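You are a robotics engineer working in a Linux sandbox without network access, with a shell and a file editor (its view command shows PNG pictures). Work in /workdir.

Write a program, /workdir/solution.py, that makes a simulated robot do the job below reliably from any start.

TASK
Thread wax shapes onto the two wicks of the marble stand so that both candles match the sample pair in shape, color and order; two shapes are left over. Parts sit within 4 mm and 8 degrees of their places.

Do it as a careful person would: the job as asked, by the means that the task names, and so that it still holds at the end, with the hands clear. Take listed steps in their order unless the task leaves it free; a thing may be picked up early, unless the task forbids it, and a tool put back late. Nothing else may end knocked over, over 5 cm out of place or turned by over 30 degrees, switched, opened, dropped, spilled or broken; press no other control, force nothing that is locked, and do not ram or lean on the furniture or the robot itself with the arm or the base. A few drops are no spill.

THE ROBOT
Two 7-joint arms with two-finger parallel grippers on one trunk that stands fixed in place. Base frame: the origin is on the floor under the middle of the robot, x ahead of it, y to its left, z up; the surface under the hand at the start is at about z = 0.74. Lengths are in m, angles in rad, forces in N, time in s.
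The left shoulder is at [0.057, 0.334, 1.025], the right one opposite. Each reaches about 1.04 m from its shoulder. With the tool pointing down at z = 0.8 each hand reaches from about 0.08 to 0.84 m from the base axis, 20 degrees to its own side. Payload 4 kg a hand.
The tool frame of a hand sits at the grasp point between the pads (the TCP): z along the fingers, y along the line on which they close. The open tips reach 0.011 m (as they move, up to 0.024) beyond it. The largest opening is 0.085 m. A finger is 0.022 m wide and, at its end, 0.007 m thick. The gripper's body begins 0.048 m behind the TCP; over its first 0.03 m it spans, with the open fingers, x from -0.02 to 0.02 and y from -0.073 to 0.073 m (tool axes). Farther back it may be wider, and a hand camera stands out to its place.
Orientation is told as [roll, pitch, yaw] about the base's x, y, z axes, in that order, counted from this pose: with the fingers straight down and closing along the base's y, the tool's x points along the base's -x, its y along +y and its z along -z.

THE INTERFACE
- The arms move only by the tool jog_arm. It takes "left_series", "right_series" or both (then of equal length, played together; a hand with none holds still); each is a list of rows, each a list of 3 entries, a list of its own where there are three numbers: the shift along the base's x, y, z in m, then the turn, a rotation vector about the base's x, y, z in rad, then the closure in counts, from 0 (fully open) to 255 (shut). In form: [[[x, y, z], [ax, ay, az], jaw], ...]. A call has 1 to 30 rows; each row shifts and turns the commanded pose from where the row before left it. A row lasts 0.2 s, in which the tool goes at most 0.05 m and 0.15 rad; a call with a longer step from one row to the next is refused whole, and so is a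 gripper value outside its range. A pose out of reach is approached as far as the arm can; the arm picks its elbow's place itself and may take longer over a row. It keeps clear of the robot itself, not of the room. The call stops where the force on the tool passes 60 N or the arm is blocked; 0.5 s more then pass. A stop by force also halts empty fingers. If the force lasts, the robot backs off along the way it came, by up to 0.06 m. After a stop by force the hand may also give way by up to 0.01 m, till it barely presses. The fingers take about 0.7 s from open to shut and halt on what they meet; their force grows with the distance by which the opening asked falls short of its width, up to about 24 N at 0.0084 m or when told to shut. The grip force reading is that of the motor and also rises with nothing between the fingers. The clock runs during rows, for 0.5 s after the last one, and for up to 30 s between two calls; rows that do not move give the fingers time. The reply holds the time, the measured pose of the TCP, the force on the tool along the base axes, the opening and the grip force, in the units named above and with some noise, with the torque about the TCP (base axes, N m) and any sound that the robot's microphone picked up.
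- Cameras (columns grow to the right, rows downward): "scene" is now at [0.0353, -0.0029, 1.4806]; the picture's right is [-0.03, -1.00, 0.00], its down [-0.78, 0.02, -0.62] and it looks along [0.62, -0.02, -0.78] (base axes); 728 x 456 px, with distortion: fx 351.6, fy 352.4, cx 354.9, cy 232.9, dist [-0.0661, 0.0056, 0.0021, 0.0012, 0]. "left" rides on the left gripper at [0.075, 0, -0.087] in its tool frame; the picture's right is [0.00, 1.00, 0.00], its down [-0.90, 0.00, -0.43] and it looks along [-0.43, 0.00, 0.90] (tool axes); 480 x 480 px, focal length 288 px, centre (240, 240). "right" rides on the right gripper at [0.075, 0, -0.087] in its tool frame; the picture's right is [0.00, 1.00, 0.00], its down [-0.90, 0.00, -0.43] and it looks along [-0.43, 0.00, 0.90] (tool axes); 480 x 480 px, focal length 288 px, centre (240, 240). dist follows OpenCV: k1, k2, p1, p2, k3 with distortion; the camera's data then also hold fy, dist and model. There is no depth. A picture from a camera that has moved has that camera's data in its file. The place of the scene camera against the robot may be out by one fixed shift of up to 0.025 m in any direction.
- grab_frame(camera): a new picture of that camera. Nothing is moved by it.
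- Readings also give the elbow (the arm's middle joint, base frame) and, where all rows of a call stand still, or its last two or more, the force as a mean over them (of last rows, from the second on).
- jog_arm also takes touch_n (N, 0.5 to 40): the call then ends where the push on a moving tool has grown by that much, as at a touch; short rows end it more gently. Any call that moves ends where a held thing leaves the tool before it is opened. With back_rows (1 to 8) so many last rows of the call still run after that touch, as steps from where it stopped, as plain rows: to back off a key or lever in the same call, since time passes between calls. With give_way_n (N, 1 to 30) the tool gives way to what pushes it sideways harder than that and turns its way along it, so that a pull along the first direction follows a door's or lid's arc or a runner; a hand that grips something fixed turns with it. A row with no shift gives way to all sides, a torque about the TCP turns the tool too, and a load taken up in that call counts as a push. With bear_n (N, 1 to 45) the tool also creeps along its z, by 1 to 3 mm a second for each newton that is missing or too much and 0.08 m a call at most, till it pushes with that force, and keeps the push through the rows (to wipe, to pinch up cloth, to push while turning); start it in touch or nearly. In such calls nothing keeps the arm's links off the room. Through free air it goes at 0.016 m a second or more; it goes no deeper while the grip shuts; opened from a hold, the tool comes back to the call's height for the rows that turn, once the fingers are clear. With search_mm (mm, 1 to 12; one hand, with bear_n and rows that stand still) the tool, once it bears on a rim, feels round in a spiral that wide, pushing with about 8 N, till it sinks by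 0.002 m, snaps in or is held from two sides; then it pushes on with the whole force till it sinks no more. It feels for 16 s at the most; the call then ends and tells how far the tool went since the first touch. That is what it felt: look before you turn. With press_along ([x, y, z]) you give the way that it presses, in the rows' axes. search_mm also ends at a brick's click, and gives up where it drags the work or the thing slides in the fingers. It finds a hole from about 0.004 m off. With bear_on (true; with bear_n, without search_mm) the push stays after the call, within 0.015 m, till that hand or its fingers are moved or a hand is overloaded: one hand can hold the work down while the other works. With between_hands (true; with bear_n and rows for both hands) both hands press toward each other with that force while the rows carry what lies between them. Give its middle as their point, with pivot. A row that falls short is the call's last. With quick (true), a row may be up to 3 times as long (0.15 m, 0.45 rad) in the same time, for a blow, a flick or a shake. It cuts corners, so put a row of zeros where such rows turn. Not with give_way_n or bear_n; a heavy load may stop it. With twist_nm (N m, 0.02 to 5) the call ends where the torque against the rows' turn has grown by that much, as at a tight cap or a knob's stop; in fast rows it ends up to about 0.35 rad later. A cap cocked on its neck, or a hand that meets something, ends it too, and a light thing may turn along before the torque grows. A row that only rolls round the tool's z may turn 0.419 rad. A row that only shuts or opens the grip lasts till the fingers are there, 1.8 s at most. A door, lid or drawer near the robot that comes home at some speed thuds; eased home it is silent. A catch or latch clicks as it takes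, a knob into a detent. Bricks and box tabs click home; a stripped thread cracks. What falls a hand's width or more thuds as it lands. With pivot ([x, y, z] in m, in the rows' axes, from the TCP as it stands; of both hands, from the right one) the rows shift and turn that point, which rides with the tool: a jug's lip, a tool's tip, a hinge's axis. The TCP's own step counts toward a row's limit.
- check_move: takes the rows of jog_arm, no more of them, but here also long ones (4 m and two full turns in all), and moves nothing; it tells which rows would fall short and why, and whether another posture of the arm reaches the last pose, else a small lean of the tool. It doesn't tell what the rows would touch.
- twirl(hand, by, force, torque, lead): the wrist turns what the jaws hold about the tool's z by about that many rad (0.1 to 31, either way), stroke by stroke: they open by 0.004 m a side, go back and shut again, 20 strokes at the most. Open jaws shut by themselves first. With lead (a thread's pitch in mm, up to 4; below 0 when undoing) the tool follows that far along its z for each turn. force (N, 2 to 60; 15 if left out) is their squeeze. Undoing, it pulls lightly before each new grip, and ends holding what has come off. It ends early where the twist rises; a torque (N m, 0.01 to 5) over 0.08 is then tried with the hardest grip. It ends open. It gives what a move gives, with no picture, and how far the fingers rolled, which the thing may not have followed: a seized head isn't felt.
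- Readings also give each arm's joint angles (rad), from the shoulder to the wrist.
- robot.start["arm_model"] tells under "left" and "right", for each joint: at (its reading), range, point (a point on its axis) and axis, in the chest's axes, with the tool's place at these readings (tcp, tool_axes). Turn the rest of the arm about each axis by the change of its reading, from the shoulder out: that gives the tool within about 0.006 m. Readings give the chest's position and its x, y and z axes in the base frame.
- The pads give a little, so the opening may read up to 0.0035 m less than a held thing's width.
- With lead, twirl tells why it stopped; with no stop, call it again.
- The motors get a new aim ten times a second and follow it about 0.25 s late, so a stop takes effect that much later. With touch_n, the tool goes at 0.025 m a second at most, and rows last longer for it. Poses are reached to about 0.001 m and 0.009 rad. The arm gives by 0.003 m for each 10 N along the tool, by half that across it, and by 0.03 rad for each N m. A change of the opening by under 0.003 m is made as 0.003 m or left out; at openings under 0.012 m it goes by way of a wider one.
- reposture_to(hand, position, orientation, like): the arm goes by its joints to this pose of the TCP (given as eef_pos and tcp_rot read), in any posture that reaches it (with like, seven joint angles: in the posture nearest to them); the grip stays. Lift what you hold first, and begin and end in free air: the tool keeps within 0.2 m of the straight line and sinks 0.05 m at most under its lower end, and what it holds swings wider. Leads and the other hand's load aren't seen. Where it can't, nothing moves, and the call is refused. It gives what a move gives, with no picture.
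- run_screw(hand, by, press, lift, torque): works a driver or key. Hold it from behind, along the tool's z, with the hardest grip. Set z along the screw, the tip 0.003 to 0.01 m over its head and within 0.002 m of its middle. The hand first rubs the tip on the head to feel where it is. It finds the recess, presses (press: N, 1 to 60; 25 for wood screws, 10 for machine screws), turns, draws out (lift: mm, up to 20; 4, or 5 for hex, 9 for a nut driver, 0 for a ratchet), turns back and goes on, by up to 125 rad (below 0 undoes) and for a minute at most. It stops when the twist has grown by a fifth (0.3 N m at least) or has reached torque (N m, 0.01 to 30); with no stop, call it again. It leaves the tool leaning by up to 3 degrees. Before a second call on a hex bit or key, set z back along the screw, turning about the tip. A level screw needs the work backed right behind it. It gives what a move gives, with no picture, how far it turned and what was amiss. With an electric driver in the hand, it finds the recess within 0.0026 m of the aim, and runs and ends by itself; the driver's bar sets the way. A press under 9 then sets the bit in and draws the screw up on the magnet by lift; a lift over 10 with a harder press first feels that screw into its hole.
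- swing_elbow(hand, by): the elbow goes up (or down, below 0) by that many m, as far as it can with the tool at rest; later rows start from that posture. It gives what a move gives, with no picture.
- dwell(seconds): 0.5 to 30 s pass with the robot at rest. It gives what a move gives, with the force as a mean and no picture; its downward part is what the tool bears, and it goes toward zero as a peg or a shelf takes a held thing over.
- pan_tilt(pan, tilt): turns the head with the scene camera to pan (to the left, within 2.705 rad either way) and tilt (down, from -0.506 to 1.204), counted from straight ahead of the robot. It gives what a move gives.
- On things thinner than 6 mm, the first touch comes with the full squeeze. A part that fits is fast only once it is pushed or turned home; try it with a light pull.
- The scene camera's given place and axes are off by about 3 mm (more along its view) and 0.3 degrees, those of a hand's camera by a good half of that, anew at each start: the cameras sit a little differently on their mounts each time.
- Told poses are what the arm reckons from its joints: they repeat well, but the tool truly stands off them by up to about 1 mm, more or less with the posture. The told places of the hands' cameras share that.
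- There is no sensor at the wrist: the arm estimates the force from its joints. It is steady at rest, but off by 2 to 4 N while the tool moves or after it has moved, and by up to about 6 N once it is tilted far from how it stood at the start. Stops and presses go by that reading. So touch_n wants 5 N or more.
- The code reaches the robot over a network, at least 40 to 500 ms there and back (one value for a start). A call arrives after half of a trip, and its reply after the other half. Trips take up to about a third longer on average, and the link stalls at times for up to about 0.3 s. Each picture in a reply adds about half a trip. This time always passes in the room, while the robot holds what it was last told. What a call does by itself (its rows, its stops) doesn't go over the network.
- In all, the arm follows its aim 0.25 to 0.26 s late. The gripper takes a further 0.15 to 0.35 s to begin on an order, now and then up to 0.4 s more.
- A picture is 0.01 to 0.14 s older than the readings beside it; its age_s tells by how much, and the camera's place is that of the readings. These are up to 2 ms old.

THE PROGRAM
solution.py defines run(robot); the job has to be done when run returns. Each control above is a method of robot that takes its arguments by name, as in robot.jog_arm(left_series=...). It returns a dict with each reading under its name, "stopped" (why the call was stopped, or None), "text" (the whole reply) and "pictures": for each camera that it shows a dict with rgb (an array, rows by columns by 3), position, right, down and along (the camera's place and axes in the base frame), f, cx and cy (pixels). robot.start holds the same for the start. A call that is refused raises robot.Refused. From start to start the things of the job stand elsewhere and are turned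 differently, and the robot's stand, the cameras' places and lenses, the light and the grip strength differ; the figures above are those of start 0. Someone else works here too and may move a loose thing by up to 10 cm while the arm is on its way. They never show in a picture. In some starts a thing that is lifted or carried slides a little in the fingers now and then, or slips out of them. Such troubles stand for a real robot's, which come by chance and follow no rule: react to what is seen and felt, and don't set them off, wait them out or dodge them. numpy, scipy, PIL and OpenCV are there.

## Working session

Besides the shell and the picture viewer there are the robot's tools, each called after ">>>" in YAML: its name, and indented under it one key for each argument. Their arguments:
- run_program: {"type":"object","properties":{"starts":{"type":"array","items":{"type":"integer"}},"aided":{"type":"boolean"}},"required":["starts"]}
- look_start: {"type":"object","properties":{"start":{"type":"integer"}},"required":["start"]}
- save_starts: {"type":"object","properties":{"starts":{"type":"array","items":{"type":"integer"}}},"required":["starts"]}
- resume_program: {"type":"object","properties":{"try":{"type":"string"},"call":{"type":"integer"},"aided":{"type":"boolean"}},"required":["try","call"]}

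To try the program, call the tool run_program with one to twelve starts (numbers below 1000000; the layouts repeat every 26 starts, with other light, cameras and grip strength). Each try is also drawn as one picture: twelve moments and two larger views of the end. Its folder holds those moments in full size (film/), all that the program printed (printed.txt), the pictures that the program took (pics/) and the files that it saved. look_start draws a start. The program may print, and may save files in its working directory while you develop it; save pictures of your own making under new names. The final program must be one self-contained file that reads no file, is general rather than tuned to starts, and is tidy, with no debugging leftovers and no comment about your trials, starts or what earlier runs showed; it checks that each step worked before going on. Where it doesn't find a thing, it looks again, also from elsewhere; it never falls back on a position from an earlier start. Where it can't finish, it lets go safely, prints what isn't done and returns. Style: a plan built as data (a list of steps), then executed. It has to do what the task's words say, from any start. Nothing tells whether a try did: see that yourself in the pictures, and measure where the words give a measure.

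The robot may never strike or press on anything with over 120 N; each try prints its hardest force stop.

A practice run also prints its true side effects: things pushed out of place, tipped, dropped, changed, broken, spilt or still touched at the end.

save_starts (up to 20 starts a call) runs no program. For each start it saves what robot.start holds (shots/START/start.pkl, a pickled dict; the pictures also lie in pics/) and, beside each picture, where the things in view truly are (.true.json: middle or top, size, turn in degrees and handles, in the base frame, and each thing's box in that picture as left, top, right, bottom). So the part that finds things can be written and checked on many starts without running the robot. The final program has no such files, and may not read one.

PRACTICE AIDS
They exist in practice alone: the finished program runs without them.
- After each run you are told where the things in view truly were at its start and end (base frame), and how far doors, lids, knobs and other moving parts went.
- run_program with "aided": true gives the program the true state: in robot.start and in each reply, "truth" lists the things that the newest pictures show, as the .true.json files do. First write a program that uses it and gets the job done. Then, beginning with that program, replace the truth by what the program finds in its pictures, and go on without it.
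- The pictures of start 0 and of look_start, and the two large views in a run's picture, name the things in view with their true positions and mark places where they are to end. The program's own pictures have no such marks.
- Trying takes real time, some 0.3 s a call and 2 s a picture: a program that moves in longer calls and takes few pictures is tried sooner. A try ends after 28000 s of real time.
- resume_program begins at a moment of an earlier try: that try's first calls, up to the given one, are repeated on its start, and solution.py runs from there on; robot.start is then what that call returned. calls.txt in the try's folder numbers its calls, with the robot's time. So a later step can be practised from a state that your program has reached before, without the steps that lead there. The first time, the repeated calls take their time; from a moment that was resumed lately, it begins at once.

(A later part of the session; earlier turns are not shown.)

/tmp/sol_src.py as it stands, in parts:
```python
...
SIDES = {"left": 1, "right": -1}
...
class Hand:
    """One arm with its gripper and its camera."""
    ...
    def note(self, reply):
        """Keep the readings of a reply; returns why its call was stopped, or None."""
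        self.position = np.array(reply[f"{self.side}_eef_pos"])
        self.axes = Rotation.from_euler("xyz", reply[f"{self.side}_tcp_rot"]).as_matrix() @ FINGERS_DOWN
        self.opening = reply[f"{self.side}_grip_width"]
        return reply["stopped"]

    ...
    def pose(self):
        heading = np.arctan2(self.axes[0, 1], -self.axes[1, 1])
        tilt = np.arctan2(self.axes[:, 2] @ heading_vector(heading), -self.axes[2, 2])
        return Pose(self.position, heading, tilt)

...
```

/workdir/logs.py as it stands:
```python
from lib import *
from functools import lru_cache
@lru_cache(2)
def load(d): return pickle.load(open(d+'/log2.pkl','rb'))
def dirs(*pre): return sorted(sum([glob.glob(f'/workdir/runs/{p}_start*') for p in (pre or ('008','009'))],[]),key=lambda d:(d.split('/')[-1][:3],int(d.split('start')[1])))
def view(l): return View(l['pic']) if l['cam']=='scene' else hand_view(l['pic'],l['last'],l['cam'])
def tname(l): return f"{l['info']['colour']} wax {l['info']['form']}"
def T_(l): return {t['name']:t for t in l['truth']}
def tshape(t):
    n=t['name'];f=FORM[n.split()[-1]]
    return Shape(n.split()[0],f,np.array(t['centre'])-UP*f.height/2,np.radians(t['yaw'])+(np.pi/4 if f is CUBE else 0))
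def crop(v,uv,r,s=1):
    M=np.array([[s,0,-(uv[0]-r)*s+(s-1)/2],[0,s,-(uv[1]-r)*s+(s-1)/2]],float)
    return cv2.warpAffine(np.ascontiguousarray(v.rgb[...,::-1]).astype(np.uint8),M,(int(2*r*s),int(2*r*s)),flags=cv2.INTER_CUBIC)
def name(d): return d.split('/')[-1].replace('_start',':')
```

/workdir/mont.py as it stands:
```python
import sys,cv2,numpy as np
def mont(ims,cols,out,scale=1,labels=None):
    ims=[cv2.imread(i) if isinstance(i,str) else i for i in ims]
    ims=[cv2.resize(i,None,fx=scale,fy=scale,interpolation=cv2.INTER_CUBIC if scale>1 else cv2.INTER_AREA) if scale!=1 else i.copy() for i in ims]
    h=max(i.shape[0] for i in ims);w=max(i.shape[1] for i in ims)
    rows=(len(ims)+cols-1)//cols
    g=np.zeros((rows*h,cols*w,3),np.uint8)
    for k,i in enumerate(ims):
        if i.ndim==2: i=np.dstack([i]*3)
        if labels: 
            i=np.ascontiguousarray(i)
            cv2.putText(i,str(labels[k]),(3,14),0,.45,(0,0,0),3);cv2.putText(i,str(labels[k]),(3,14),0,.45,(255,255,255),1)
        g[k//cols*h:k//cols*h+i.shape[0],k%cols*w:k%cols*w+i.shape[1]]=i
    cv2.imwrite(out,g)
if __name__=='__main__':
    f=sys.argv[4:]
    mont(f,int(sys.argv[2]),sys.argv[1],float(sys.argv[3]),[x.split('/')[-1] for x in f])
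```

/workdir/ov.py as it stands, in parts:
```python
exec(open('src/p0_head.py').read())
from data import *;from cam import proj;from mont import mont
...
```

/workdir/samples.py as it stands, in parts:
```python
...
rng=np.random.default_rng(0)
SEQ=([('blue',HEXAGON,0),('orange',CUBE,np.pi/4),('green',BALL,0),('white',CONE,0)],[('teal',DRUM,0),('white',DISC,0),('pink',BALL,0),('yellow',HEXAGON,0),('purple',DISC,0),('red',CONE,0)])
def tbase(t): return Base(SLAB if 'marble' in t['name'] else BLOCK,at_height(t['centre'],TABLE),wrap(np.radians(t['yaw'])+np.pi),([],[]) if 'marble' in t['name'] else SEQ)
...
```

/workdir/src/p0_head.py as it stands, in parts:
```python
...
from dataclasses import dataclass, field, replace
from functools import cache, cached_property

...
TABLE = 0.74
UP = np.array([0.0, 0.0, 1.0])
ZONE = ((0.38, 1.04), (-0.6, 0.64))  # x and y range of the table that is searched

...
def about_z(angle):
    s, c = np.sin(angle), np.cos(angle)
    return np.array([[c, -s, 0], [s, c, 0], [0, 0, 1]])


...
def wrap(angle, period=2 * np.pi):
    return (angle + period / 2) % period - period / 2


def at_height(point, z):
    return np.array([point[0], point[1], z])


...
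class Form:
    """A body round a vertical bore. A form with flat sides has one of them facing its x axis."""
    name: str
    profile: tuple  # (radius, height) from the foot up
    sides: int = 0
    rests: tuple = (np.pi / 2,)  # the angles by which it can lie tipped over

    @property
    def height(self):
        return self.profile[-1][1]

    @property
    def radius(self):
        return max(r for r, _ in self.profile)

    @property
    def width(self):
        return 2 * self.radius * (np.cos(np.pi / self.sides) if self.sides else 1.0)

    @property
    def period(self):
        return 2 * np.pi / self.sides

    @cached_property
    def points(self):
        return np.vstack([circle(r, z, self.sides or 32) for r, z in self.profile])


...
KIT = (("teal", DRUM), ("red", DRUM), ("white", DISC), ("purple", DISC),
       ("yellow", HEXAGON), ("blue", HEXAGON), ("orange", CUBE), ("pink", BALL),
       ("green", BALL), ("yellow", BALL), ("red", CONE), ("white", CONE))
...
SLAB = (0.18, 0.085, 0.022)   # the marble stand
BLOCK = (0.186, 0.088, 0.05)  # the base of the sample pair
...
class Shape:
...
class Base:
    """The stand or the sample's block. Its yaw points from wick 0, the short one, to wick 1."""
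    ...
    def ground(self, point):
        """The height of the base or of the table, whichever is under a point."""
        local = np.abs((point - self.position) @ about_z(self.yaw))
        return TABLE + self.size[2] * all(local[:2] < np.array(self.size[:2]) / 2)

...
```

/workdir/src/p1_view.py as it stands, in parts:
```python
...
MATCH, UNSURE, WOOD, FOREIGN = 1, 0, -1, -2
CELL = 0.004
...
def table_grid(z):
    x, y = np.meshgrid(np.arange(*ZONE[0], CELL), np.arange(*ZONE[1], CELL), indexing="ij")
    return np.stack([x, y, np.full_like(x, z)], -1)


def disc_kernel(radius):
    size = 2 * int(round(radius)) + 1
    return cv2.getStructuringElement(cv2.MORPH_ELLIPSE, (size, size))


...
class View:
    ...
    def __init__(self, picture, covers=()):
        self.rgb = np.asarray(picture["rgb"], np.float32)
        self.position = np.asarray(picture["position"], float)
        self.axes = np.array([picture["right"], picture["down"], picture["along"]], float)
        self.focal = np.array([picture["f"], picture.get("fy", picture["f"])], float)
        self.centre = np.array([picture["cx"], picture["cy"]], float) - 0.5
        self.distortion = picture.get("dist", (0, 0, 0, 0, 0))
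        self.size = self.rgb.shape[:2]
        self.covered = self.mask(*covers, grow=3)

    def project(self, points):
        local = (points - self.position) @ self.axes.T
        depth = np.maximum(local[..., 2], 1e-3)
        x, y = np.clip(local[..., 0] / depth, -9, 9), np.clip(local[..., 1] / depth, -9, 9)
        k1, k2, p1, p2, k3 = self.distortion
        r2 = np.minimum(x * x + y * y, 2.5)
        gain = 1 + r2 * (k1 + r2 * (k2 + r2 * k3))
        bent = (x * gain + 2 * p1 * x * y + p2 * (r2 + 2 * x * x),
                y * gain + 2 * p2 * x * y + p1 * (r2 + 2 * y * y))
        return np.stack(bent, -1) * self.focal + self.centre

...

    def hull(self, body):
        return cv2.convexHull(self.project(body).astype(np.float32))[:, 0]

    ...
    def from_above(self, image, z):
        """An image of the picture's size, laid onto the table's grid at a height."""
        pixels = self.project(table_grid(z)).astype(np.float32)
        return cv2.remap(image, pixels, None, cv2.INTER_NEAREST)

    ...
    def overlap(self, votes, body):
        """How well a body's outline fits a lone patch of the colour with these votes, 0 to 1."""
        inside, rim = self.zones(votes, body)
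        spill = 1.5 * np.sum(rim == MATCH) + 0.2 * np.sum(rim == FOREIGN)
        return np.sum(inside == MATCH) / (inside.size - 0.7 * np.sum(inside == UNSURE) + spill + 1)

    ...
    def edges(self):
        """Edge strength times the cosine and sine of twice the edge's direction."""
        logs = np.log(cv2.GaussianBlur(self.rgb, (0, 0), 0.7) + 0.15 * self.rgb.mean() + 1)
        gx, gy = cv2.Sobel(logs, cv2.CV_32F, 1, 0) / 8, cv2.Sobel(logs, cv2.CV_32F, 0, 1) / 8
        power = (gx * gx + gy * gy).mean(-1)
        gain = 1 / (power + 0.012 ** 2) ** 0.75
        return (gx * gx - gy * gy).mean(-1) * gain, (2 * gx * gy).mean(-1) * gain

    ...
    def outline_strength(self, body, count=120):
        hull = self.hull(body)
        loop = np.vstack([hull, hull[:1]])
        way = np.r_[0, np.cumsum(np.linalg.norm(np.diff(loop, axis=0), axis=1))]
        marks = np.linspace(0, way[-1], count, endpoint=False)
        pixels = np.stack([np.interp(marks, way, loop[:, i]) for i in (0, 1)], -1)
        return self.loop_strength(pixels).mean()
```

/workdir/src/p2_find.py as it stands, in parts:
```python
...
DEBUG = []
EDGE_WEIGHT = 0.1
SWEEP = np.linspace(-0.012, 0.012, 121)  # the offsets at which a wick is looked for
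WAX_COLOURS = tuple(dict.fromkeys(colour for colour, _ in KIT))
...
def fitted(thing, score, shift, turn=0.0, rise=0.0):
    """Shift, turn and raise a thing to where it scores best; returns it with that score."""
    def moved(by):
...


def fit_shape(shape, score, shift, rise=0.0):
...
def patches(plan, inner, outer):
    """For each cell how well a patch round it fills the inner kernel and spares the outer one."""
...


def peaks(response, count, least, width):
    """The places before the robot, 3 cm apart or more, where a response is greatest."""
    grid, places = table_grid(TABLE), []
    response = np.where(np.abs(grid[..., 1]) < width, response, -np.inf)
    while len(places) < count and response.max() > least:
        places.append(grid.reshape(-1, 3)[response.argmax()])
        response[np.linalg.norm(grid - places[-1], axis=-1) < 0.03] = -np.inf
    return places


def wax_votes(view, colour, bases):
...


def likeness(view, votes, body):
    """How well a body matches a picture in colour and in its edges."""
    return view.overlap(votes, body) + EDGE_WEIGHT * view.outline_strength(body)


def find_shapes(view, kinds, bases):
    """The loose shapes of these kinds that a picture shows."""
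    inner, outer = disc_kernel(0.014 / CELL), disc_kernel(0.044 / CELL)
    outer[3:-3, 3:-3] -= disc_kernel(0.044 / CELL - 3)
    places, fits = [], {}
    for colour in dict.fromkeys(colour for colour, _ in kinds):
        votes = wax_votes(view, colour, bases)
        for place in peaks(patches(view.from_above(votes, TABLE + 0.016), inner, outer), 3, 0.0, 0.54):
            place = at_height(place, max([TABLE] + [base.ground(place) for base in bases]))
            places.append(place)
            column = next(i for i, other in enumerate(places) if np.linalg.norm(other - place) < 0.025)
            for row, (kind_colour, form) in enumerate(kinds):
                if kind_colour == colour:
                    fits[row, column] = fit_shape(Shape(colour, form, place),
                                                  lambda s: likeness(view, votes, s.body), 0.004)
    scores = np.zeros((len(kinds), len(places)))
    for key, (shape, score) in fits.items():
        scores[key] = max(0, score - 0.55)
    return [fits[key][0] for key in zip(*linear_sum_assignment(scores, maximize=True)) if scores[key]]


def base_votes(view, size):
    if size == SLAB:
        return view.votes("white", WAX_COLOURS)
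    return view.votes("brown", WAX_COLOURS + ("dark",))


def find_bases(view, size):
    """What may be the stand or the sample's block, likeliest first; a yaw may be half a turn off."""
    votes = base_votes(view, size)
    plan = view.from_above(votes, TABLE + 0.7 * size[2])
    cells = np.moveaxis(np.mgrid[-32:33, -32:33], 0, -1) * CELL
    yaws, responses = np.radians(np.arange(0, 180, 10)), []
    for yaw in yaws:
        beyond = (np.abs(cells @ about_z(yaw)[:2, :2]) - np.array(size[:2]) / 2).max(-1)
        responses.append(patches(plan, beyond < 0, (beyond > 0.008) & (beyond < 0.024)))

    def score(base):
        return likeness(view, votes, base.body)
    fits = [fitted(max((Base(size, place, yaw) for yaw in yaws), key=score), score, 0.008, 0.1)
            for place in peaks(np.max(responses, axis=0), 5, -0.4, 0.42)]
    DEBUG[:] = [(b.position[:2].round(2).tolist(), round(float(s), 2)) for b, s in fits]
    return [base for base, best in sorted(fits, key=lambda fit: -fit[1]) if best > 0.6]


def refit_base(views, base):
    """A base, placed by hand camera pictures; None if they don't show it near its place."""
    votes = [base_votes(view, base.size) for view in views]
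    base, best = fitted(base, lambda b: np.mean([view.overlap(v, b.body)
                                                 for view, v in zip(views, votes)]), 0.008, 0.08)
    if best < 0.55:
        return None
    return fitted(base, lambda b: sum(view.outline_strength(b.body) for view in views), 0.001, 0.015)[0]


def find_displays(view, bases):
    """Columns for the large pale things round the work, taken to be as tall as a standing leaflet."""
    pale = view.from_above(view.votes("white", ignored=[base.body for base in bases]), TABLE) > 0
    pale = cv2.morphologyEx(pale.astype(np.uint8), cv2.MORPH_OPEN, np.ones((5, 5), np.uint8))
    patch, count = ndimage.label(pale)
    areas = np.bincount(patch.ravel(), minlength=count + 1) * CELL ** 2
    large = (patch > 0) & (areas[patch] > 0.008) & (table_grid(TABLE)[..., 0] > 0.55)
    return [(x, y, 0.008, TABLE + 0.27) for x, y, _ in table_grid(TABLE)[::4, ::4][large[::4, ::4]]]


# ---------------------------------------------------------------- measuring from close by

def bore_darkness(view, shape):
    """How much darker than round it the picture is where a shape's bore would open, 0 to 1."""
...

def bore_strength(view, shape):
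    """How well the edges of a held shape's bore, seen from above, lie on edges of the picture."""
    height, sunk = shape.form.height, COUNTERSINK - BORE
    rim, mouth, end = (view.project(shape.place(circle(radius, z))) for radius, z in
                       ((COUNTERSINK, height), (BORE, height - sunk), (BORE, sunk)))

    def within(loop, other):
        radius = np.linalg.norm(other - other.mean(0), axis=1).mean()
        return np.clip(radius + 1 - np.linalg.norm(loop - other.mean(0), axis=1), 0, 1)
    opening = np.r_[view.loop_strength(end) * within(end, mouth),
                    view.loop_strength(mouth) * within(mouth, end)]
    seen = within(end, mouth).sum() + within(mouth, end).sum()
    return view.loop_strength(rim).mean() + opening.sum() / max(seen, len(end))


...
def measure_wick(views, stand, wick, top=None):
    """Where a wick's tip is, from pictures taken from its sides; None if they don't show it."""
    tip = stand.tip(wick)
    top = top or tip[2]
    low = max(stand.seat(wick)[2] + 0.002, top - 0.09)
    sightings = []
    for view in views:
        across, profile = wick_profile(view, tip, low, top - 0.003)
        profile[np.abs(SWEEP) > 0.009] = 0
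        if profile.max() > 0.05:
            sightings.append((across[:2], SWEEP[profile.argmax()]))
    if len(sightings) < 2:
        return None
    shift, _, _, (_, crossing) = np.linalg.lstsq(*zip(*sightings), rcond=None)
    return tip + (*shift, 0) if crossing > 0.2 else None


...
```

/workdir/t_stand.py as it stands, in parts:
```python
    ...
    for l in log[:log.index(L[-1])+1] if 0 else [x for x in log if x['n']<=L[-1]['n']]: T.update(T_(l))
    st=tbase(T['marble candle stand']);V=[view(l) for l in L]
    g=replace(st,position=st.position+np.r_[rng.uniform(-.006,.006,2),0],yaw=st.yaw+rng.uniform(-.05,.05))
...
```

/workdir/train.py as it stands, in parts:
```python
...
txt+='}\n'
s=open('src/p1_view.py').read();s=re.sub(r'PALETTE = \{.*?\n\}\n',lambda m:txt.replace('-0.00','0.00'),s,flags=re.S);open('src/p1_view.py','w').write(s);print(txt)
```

```bash
cd /workdir; python - <<'EOF'
p='src/p1_view.py';s=open(p).read()
old=s[s.index('        spill = 1.5'):s.index('    @cached_property\n    def edges')]
s=s.replace(old,'''        spill = 1.5 * np.sum(rim == MATCH) + 0.3 * np.sum((rim == FOREIGN) | (rim == UNSURE))
        return np.sum(inside == MATCH) / (inside.size - 0.6 * np.sum(inside == UNSURE) + spill + 1)

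''')
# the hand cameras have no distortion
old=s[s.index('        self.focal ='):s.index('        self.size = self.rgb')]
s=s.replace(old,'''        self.focal = picture["f"]
        self.centre = np.array([picture["cx"], picture["cy"]], float) - 0.5
''')
old=s[s.index('        depth = np.maximum(local'):s.index('    def hull(self')]
s=s.replace(old,'''        slopes = np.clip(local[..., :2] / np.maximum(local[..., 2:], 1e-3), -9, 9)
        return slopes * self.focal + self.centre

''')
open(p,'w').write(s)
p='src/p2_find.py';s=open(p).read()
old=s[s.index('def find_shapes'):s.index('def base_votes')]
s=s.replace(old,'''def find_shapes(views, kinds, bases):
    """The loose shapes of these kinds that the pictures show, each with its likeness."""
    inner, outer = disc_kernel(0.014 / CELL), disc_kernel(0.044 / CELL)
    outer[3:-3, 3:-3] -= disc_kernel(0.044 / CELL - 3)
    places, fits = [], []
    for view, colour in itertools.product(views, dict.fromkeys(colour for colour, _ in kinds)):
        votes = wax_votes(view, colour, bases)
        for place in peaks(patches(view.from_above(votes, TABLE + 0.016), inner, outer), 3, 0.0, 0.56):
            place = at_height(place, max([TABLE] + [base.ground(place) for base in bases]))
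            places.append(place)
            column = next(i for i, other in enumerate(places) if np.linalg.norm(other - place) < 0.025)
            fits += [((row, column), fit_shape(Shape(*kind, place), partial(likeness, view, votes), 0.004))
                     for row, kind in enumerate(kinds) if kind[0] == colour]
    best = dict(sorted(fits, key=lambda entry: entry[1][1]))
    gains = np.zeros((len(kinds), len(places)))
    for key, (_, score) in best.items():
        gains[key] = max(0, score - 0.55)
    return [best[key] for key in zip(*linear_sum_assignment(gains, maximize=True)) if gains[key]]


''')
old=s[s.index('def likeness'):s.index('def find_shapes')]
s=s.replace(old,'''def likeness(view, votes, thing):
    """How well a thing matches a picture in colour and in its edges."""
    return view.overlap(votes, thing.body) + EDGE_WEIGHT * view.outline_strength(thing.body)


''')
old=s[s.index('def find_bases'):s.index('def refit_base')]
s=s.replace(old,'''def find_bases(views, size):
    """What may be the stand or the sample's block, likeliest first; a yaw may be half a turn off."""
    cells = np.moveaxis(np.mgrid[-32:33, -32:33], 0, -1) * CELL
    yaws, fits = np.radians(np.arange(0, 180, 10)), []
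    beyond = [(np.abs(cells @ about_z(yaw)[:2, :2]) - np.array(size[:2]) / 2).max(-1) for yaw in yaws]
    for view in views:
        votes = base_votes(view, size)
        plan, score = view.from_above(votes, TABLE + 0.7 * size[2]), partial(likeness, view, votes)
        response = np.max([patches(plan, b < 0, (b > 0.008) & (b < 0.024)) for b in beyond], axis=0)
        fits += [fitted(max((Base(size, place, yaw) for yaw in yaws), key=score), score, 0.008, 0.1)
                 for place in peaks(response, 3, -0.4, 0.42, apart=0.08)]
    bases = []
    DEBUG[:] = []
    for base, best in sorted(fits, key=lambda fit: -fit[1]):
        if best > 0.5 and all(np.linalg.norm(base.position - b.position) > 0.06 for b in bases):
            bases.append(base)
            DEBUG.append((base.position[:2].round(2), best))
    return bases


''')
s=s.replace('''def peaks(response, count, least, width):
    """The places before the robot, 3 cm apart or more, where a response is greatest."""''','''def peaks(response, count, least, width, apart=0.03):
    """The places before the robot where a response is greatest."""''').replace("axis=-1) < 0.03] = -np.inf","axis=-1) < apart] = -np.inf")
old=s[s.index('def find_displays'):s.index('# ---------------------------------------------------------------- measuring from close by')]
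s=s.replace(old,'''def find_displays(views, bases):
    """Columns for the large pale things behind the work, taken to be as tall as a standing leaflet."""
    ignored, grid = [base.body for base in bases], table_grid(TABLE)
    plans = [np.sign(view.from_above(view.votes("white", ("dark", "brown"), ignored), TABLE))
             for view in views]
    pale = cv2.morphologyEx(np.uint8(sum(plans) > 0), cv2.MORPH_OPEN, np.ones((5, 5), np.uint8))
    patch, count = ndimage.label(pale)
    areas = np.bincount(patch.ravel(), minlength=count + 1) * CELL ** 2
    floor = np.isin(patch, patch[grid[..., 0] < 0.58])
    display = (patch > 0) & (areas[patch] > 0.008) & ~floor
    return [(x, y, 0.006, TABLE + 0.27) for x, y, _ in grid[::3, ::3][display[::3, ::3]]]


''')
s=s.replace('''def bore_strength(view, shape):''','''def fit_close(view, shape):
    """A shape placed by its outline and its bore in a picture from close above."""
    return fit_shape(shape, lambda s: 3 * view.outline_strength(s.body) + bore_darkness(view, s), 0.001)[0]


def bore_strength(view, shape):''')
s=s.replace("SWEEP = np.linspace(-0.012, 0.012, 121)","SWEEP = np.linspace(-0.018, 0.018, 181)").replace("np.abs(SWEEP) > 0.009","np.abs(SWEEP) > 0.015")
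open(p,'w').write(s)
p='src/p0_head.py';s=open(p).read()
s=s.replace("from functools import cache, cached_property","from functools import cache, cached_property, partial").replace("ZONE = ((0.38, 1.04), (-0.6, 0.64))","ZONE = ((0.38, 1.08), (-0.64, 0.68))")
open(p,'w').write(s)
EOF
cat > t_survey.py <<'EOF'
from samples import *
from multiprocessing import Pool
from mont import mont
def one(d):
    log,_=load(d);T={};out=[name(d)]
    for l in log: T.update(T_(l))
    V=[view(l) for l in log if l['tag']=='survey'][:4];bases=[]
    for size,n in((SLAB,'marble candle stand'),(BLOCK,'sample candle pair')):
        tb=tbase(T[n]) if n in T else None
        bases+=find_bases(V,size)[:1]
        out.append(n[:2]+': '+' '.join('%.2f%s'%(s,'*' if tb and np.linalg.norm(p-tb.position[:2])<.02 else '') for p,s in DEBUG[:3]))
    F=find_shapes(V,KIT,bases);o=[]
    for s,sc in F:
        t=T.get(f'{s.colour} wax {s.form.name}')
        e=np.linalg.norm((tshape(t).position-s.position)[:2]) if t else 9
        if e>.006 or sc<.8: o.append(f'{s} e{e*1e3:.0f} s{sc:.2f}')
    out.append(f'n{len(F)} '+'; '.join(o))
    D=np.array(find_displays(V,bases));v=V[0]
    im=np.median([np.where(v.from_above((~v.covered).astype(np.uint8),TABLE)[...,None]>0,v.from_above(v.rgb,TABLE),np.nan) for v in V],0) if 0 else np.nan_to_num(np.nanmedian([np.where(v.from_above((~v.covered).astype(np.uint8),TABLE)[...,None]>0,v.from_above(v.rgb,TABLE),np.nan) for v in V],0))
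    for x,y,_,_ in D: im[int(round((x-ZONE[0][0])/CELL)),int(round((y-ZONE[1][0])/CELL))]=(255,0,0)
    return ' | '.join(out),np.ascontiguousarray(im[::-1,::-1,::-1]).astype(np.uint8)
import warnings;warnings.simplefilter('ignore')
with Pool(2) as p: R=p.map(one,dirs(*sys.argv[1:]))
print('\n'.join(r[0] for r in R));mont([r[1] for r in R],4,'v/a.png',1,[r[0][:7] for r in R])
EOF
cat > t_close.py <<'EOF'
from samples import *
from multiprocessing import Pool
np.set_printoptions(precision=1)
def one(d):
    log,_=load(d);R={};T={}
    for l in log:
        T.update(T_(l))
        if l['tag'] not in('close','hover') or not l['info'] or tname(l) not in T_(l): continue
        t=T_(l)[tname(l)]
        if 5<t['tilt']<175: continue
        ts=tshape(t);v=view(l);H=Hand.__new__(Hand);H.side=l['cam'];H.note(l['last'])
        if np.linalg.norm((ts.position-H.position)[:2])>.02: continue
        st=tbase(T['marble candle stand']);st.stacks=tuple(q[:c] for q,c in zip(SEQ,l['info']['count']))
        votes=wax_votes(v,ts.colour,[st])
        s,sc=fit_shape(replace(ts,position=ts.position+np.r_[rng.uniform(-.004,.004,2),0],yaw=rng.uniform(0,6)),partial(likeness,v,votes),.003)
        s2=fit_close(v,s)
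        e=lambda s:((s.position-ts.position)@about_z(H.pose.heading))[:2]*1e3
        R.setdefault((l['cam'],l['tag']),[]).append((*e(s),*e(s2),sc,bore_darkness(v,s2),np.degrees(wrap(s2.yaw-ts.yaw,ts.form.period)) if ts.form.sides else 0))
    o=[]
    for c in SIDES:
        if (c,'close') not in R: continue
        r=np.array(R[c,'close']);h=np.array(R[c,'hover']);m=np.median(r[:,2:4],0)
        o.append(f"{name(d)} {c[0]} {len(r)} bias {m} hover {np.median(h[:,2:4],0)} dev1 {np.abs(r[:,:2]-m).max():.1f} dev2 {np.abs(r[:,2:4]-m).max():.1f} like {r[:,4].min():.2f}/{h[:,4].min():.2f} bore {r[:,5].min():.2f} yaw {np.abs(r[:,6]).max():.1f}")
    return '\n'.join(o)
with Pool(2) as p: print('\n'.join(p.map(one,dirs(*sys.argv[1:]))))
EOF
export OMP_NUM_THREADS=1; python t_survey.py 010; python t_close.py
```

```text
010:32 | ma: 0.93* 0.76 0.70 | sa: 0.64* | n12 
010:40 | ma: 0.99* 0.72 0.71 | sa: 0.67* | n12 
010:41 | ma: 0.82* 0.79 0.74 | sa: 0.69 | n12 
010:42 | ma: 0.99* 0.75 0.70 | sa: 0.69* | n12 
010:43 | ma: 1.01* 0.75 0.74 | sa: 0.60* | n12 
010:44 | ma: 0.99* 0.76 0.70 | sa: 0.72* | n12 
010:45 | ma: 0.96* 0.71 0.69 | sa: 0.67* | n12 
010:46 | ma: 0.94* 0.75 0.75 | sa: 0.58 | n12 
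010:48 | ma: 1.02* 0.71 0.70 | sa: 0.68* | n12 
010:49 | ma: 1.00* 0.73 0.70 | sa: 0.73* | n12 
010:50 | ma: 0.99* 0.74 0.73 | sa: 0.66 | n12 
010:51 | ma: 0.98* 0.71 0.70 | sa: 0.65* | n12 
008:2 l 5 bias [-1.8 -1.8] hover [-2.  -2.3] dev1 0.7 dev2 0.5 like 0.95/0.94 bore 0.98 yaw 0.3
008:2 r 5 bias [ 0.7 -1.1] hover [ 0.5 -1. ] dev1 1.0 dev2 0.8 like 0.94/0.93 bore 0.95 yaw 0.5
008:21 l 4 bias [-0.1 -0.2] hover [-0.3 -0.1] dev1 0.6 dev2 0.4 like 0.95/0.94 bore 0.90 yaw 0.5
008:21 r 7 bias [2.1 0.5] hover [1.9 0.7] dev1 1.4 dev2 1.0 like 0.93/0.90 bore 0.90 yaw 0.3
009:0 l 3 bias [-1.4  1.3] hover [-1.1  0.9] dev1 1.2 dev2 1.1 like 0.96/0.95 bore 0.93 yaw 0.4
009:0 r 7 bias [1.1 2.1] hover [1.  2.2] dev1 0.8 dev2 0.6 like 0.93/0.92 bore 0.95 yaw 0.3
009:1 l 5 bias [-0.5  0.3] hover [-1.   0.9] dev1 0.5 dev2 0.6 like 0.96/0.94 bore 0.96 yaw 0.1
009:1 r 5 bias [ 1.9 -0.3] hover [ 1.9 -0.4] dev1 0.6 dev2 0.6 like 0.96/0.94 bore 0.98 yaw 0.1
009:3 l 5 bias [ 3.2 -1.8] hover [ 2.9 -1.8] dev1 0.5 dev2 0.5 like 0.95/0.94 bore 0.98 yaw 0.8
009:3 r 6 bias [-2.6  0.9] hover [-3.3  0.7] dev1 0.7 dev2 0.6 like 0.93/0.88 bore 0.84 yaw 0.1
009:4 l 4 bias [-2.9 -0.3] hover [-3.6 -0.6] dev1 0.3 dev2 0.3 like 0.95/0.95 bore 0.94 yaw 0.6
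009:4 r 6 bias [-0.1 -1.9] hover [-0.4 -1.9] dev1 0.7 dev2 0.8 like 0.95/0.93 bore 0.95 yaw 0.8
009:5 l 3 bias [ 2.3 -2. ] hover [ 1.7 -2. ] dev1 0.4 dev2 0.3 like 0.93/0.92 bore 0.97 yaw 0.4
009:5 r 7 bias [-1.9 -0.3] hover [-2.3 -1.4] dev1 1.4 dev2 0.9 like 0.97/0.96 bore 0.97 yaw 0.1
009:7 l 3 bias [ 0.2 -0.6] hover [ 1.  -0.3] dev1 0.6 dev2 0.5 like 0.95/0.92 bore 0.97 yaw 0.0
009:7 r 7 bias [-0.5 -1.3] hover [-0.8 -1. ] dev1 0.8 dev2 0.9 like 0.94/0.97 bore 0.97 yaw 0.8
009:8 l 3 bias [-1.6 -2.6] hover [-1.2 -2.7] dev1 0.5 dev2 0.4 like 0.99/0.96 bore 0.97 yaw 0.4
009:8 r 7 bias [ 0.6 -2.7] hover [ 1.2 -3.2] dev1 1.0 dev2 1.1 like 0.97/0.93 bore 0.94 yaw 0.4
009:9 l 6 bias [-0.5  0.6] hover [-0.4  0. ] dev1 0.9 dev2 0.9 like 0.97/0.93 bore 0.94 yaw 0.1
009:9 r 4 bias [-1.2  1.2] hover [-1.7  0.6] dev1 0.4 dev2 0.4 like 0.98/0.96 bore 0.95 yaw 0.3
009:10 l 5 bias [ 1.2 -2.2] hover [ 1.6 -2.6] dev1 0.6 dev2 0.7 like 0.97/0.94 bore 0.96 yaw 0.7
009:10 r 7 bias [-0.3 -0.7] hover [-0.1 -0.9] dev1 1.2 dev2 1.1 like 0.93/0.92 bore 0.97 yaw 0.5
009:11 l 3 bias [1.1 1.1] hover [1.2 0.9] dev1 1.1 dev2 0.6 like 0.83/0.94 bore 0.98 yaw 0.2
009:11 r 7 bias [-0.4  1.5] hover [-0.4  1.1] dev1 0.8 dev2 0.7 like 0.93/0.90 bore 0.83 yaw 0.3
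009:12 l 4 bias [1.5 0.5] hover [1.4 0.9] dev1 0.6 dev2 0.5 like 0.94/0.93 bore 0.87 yaw 0.5
009:12 r 6 bias [0.4 0.7] hover [0.2 1.4] dev1 1.2 dev2 1.2 like 0.94/0.91 bore 0.96 yaw 0.7
009:13 l 5 bias [-3.6 -1.7] hover [-3.8 -2.2] dev1 0.8 dev2 0.5 like 0.88/0.94 bore 0.97 yaw 0.8
009:13 r 6 bias [0.9 1. ] hover [1.1 1.2] dev1 0.5 dev2 0.5 like 0.96/0.91 bore 0.85 yaw 0.6
```

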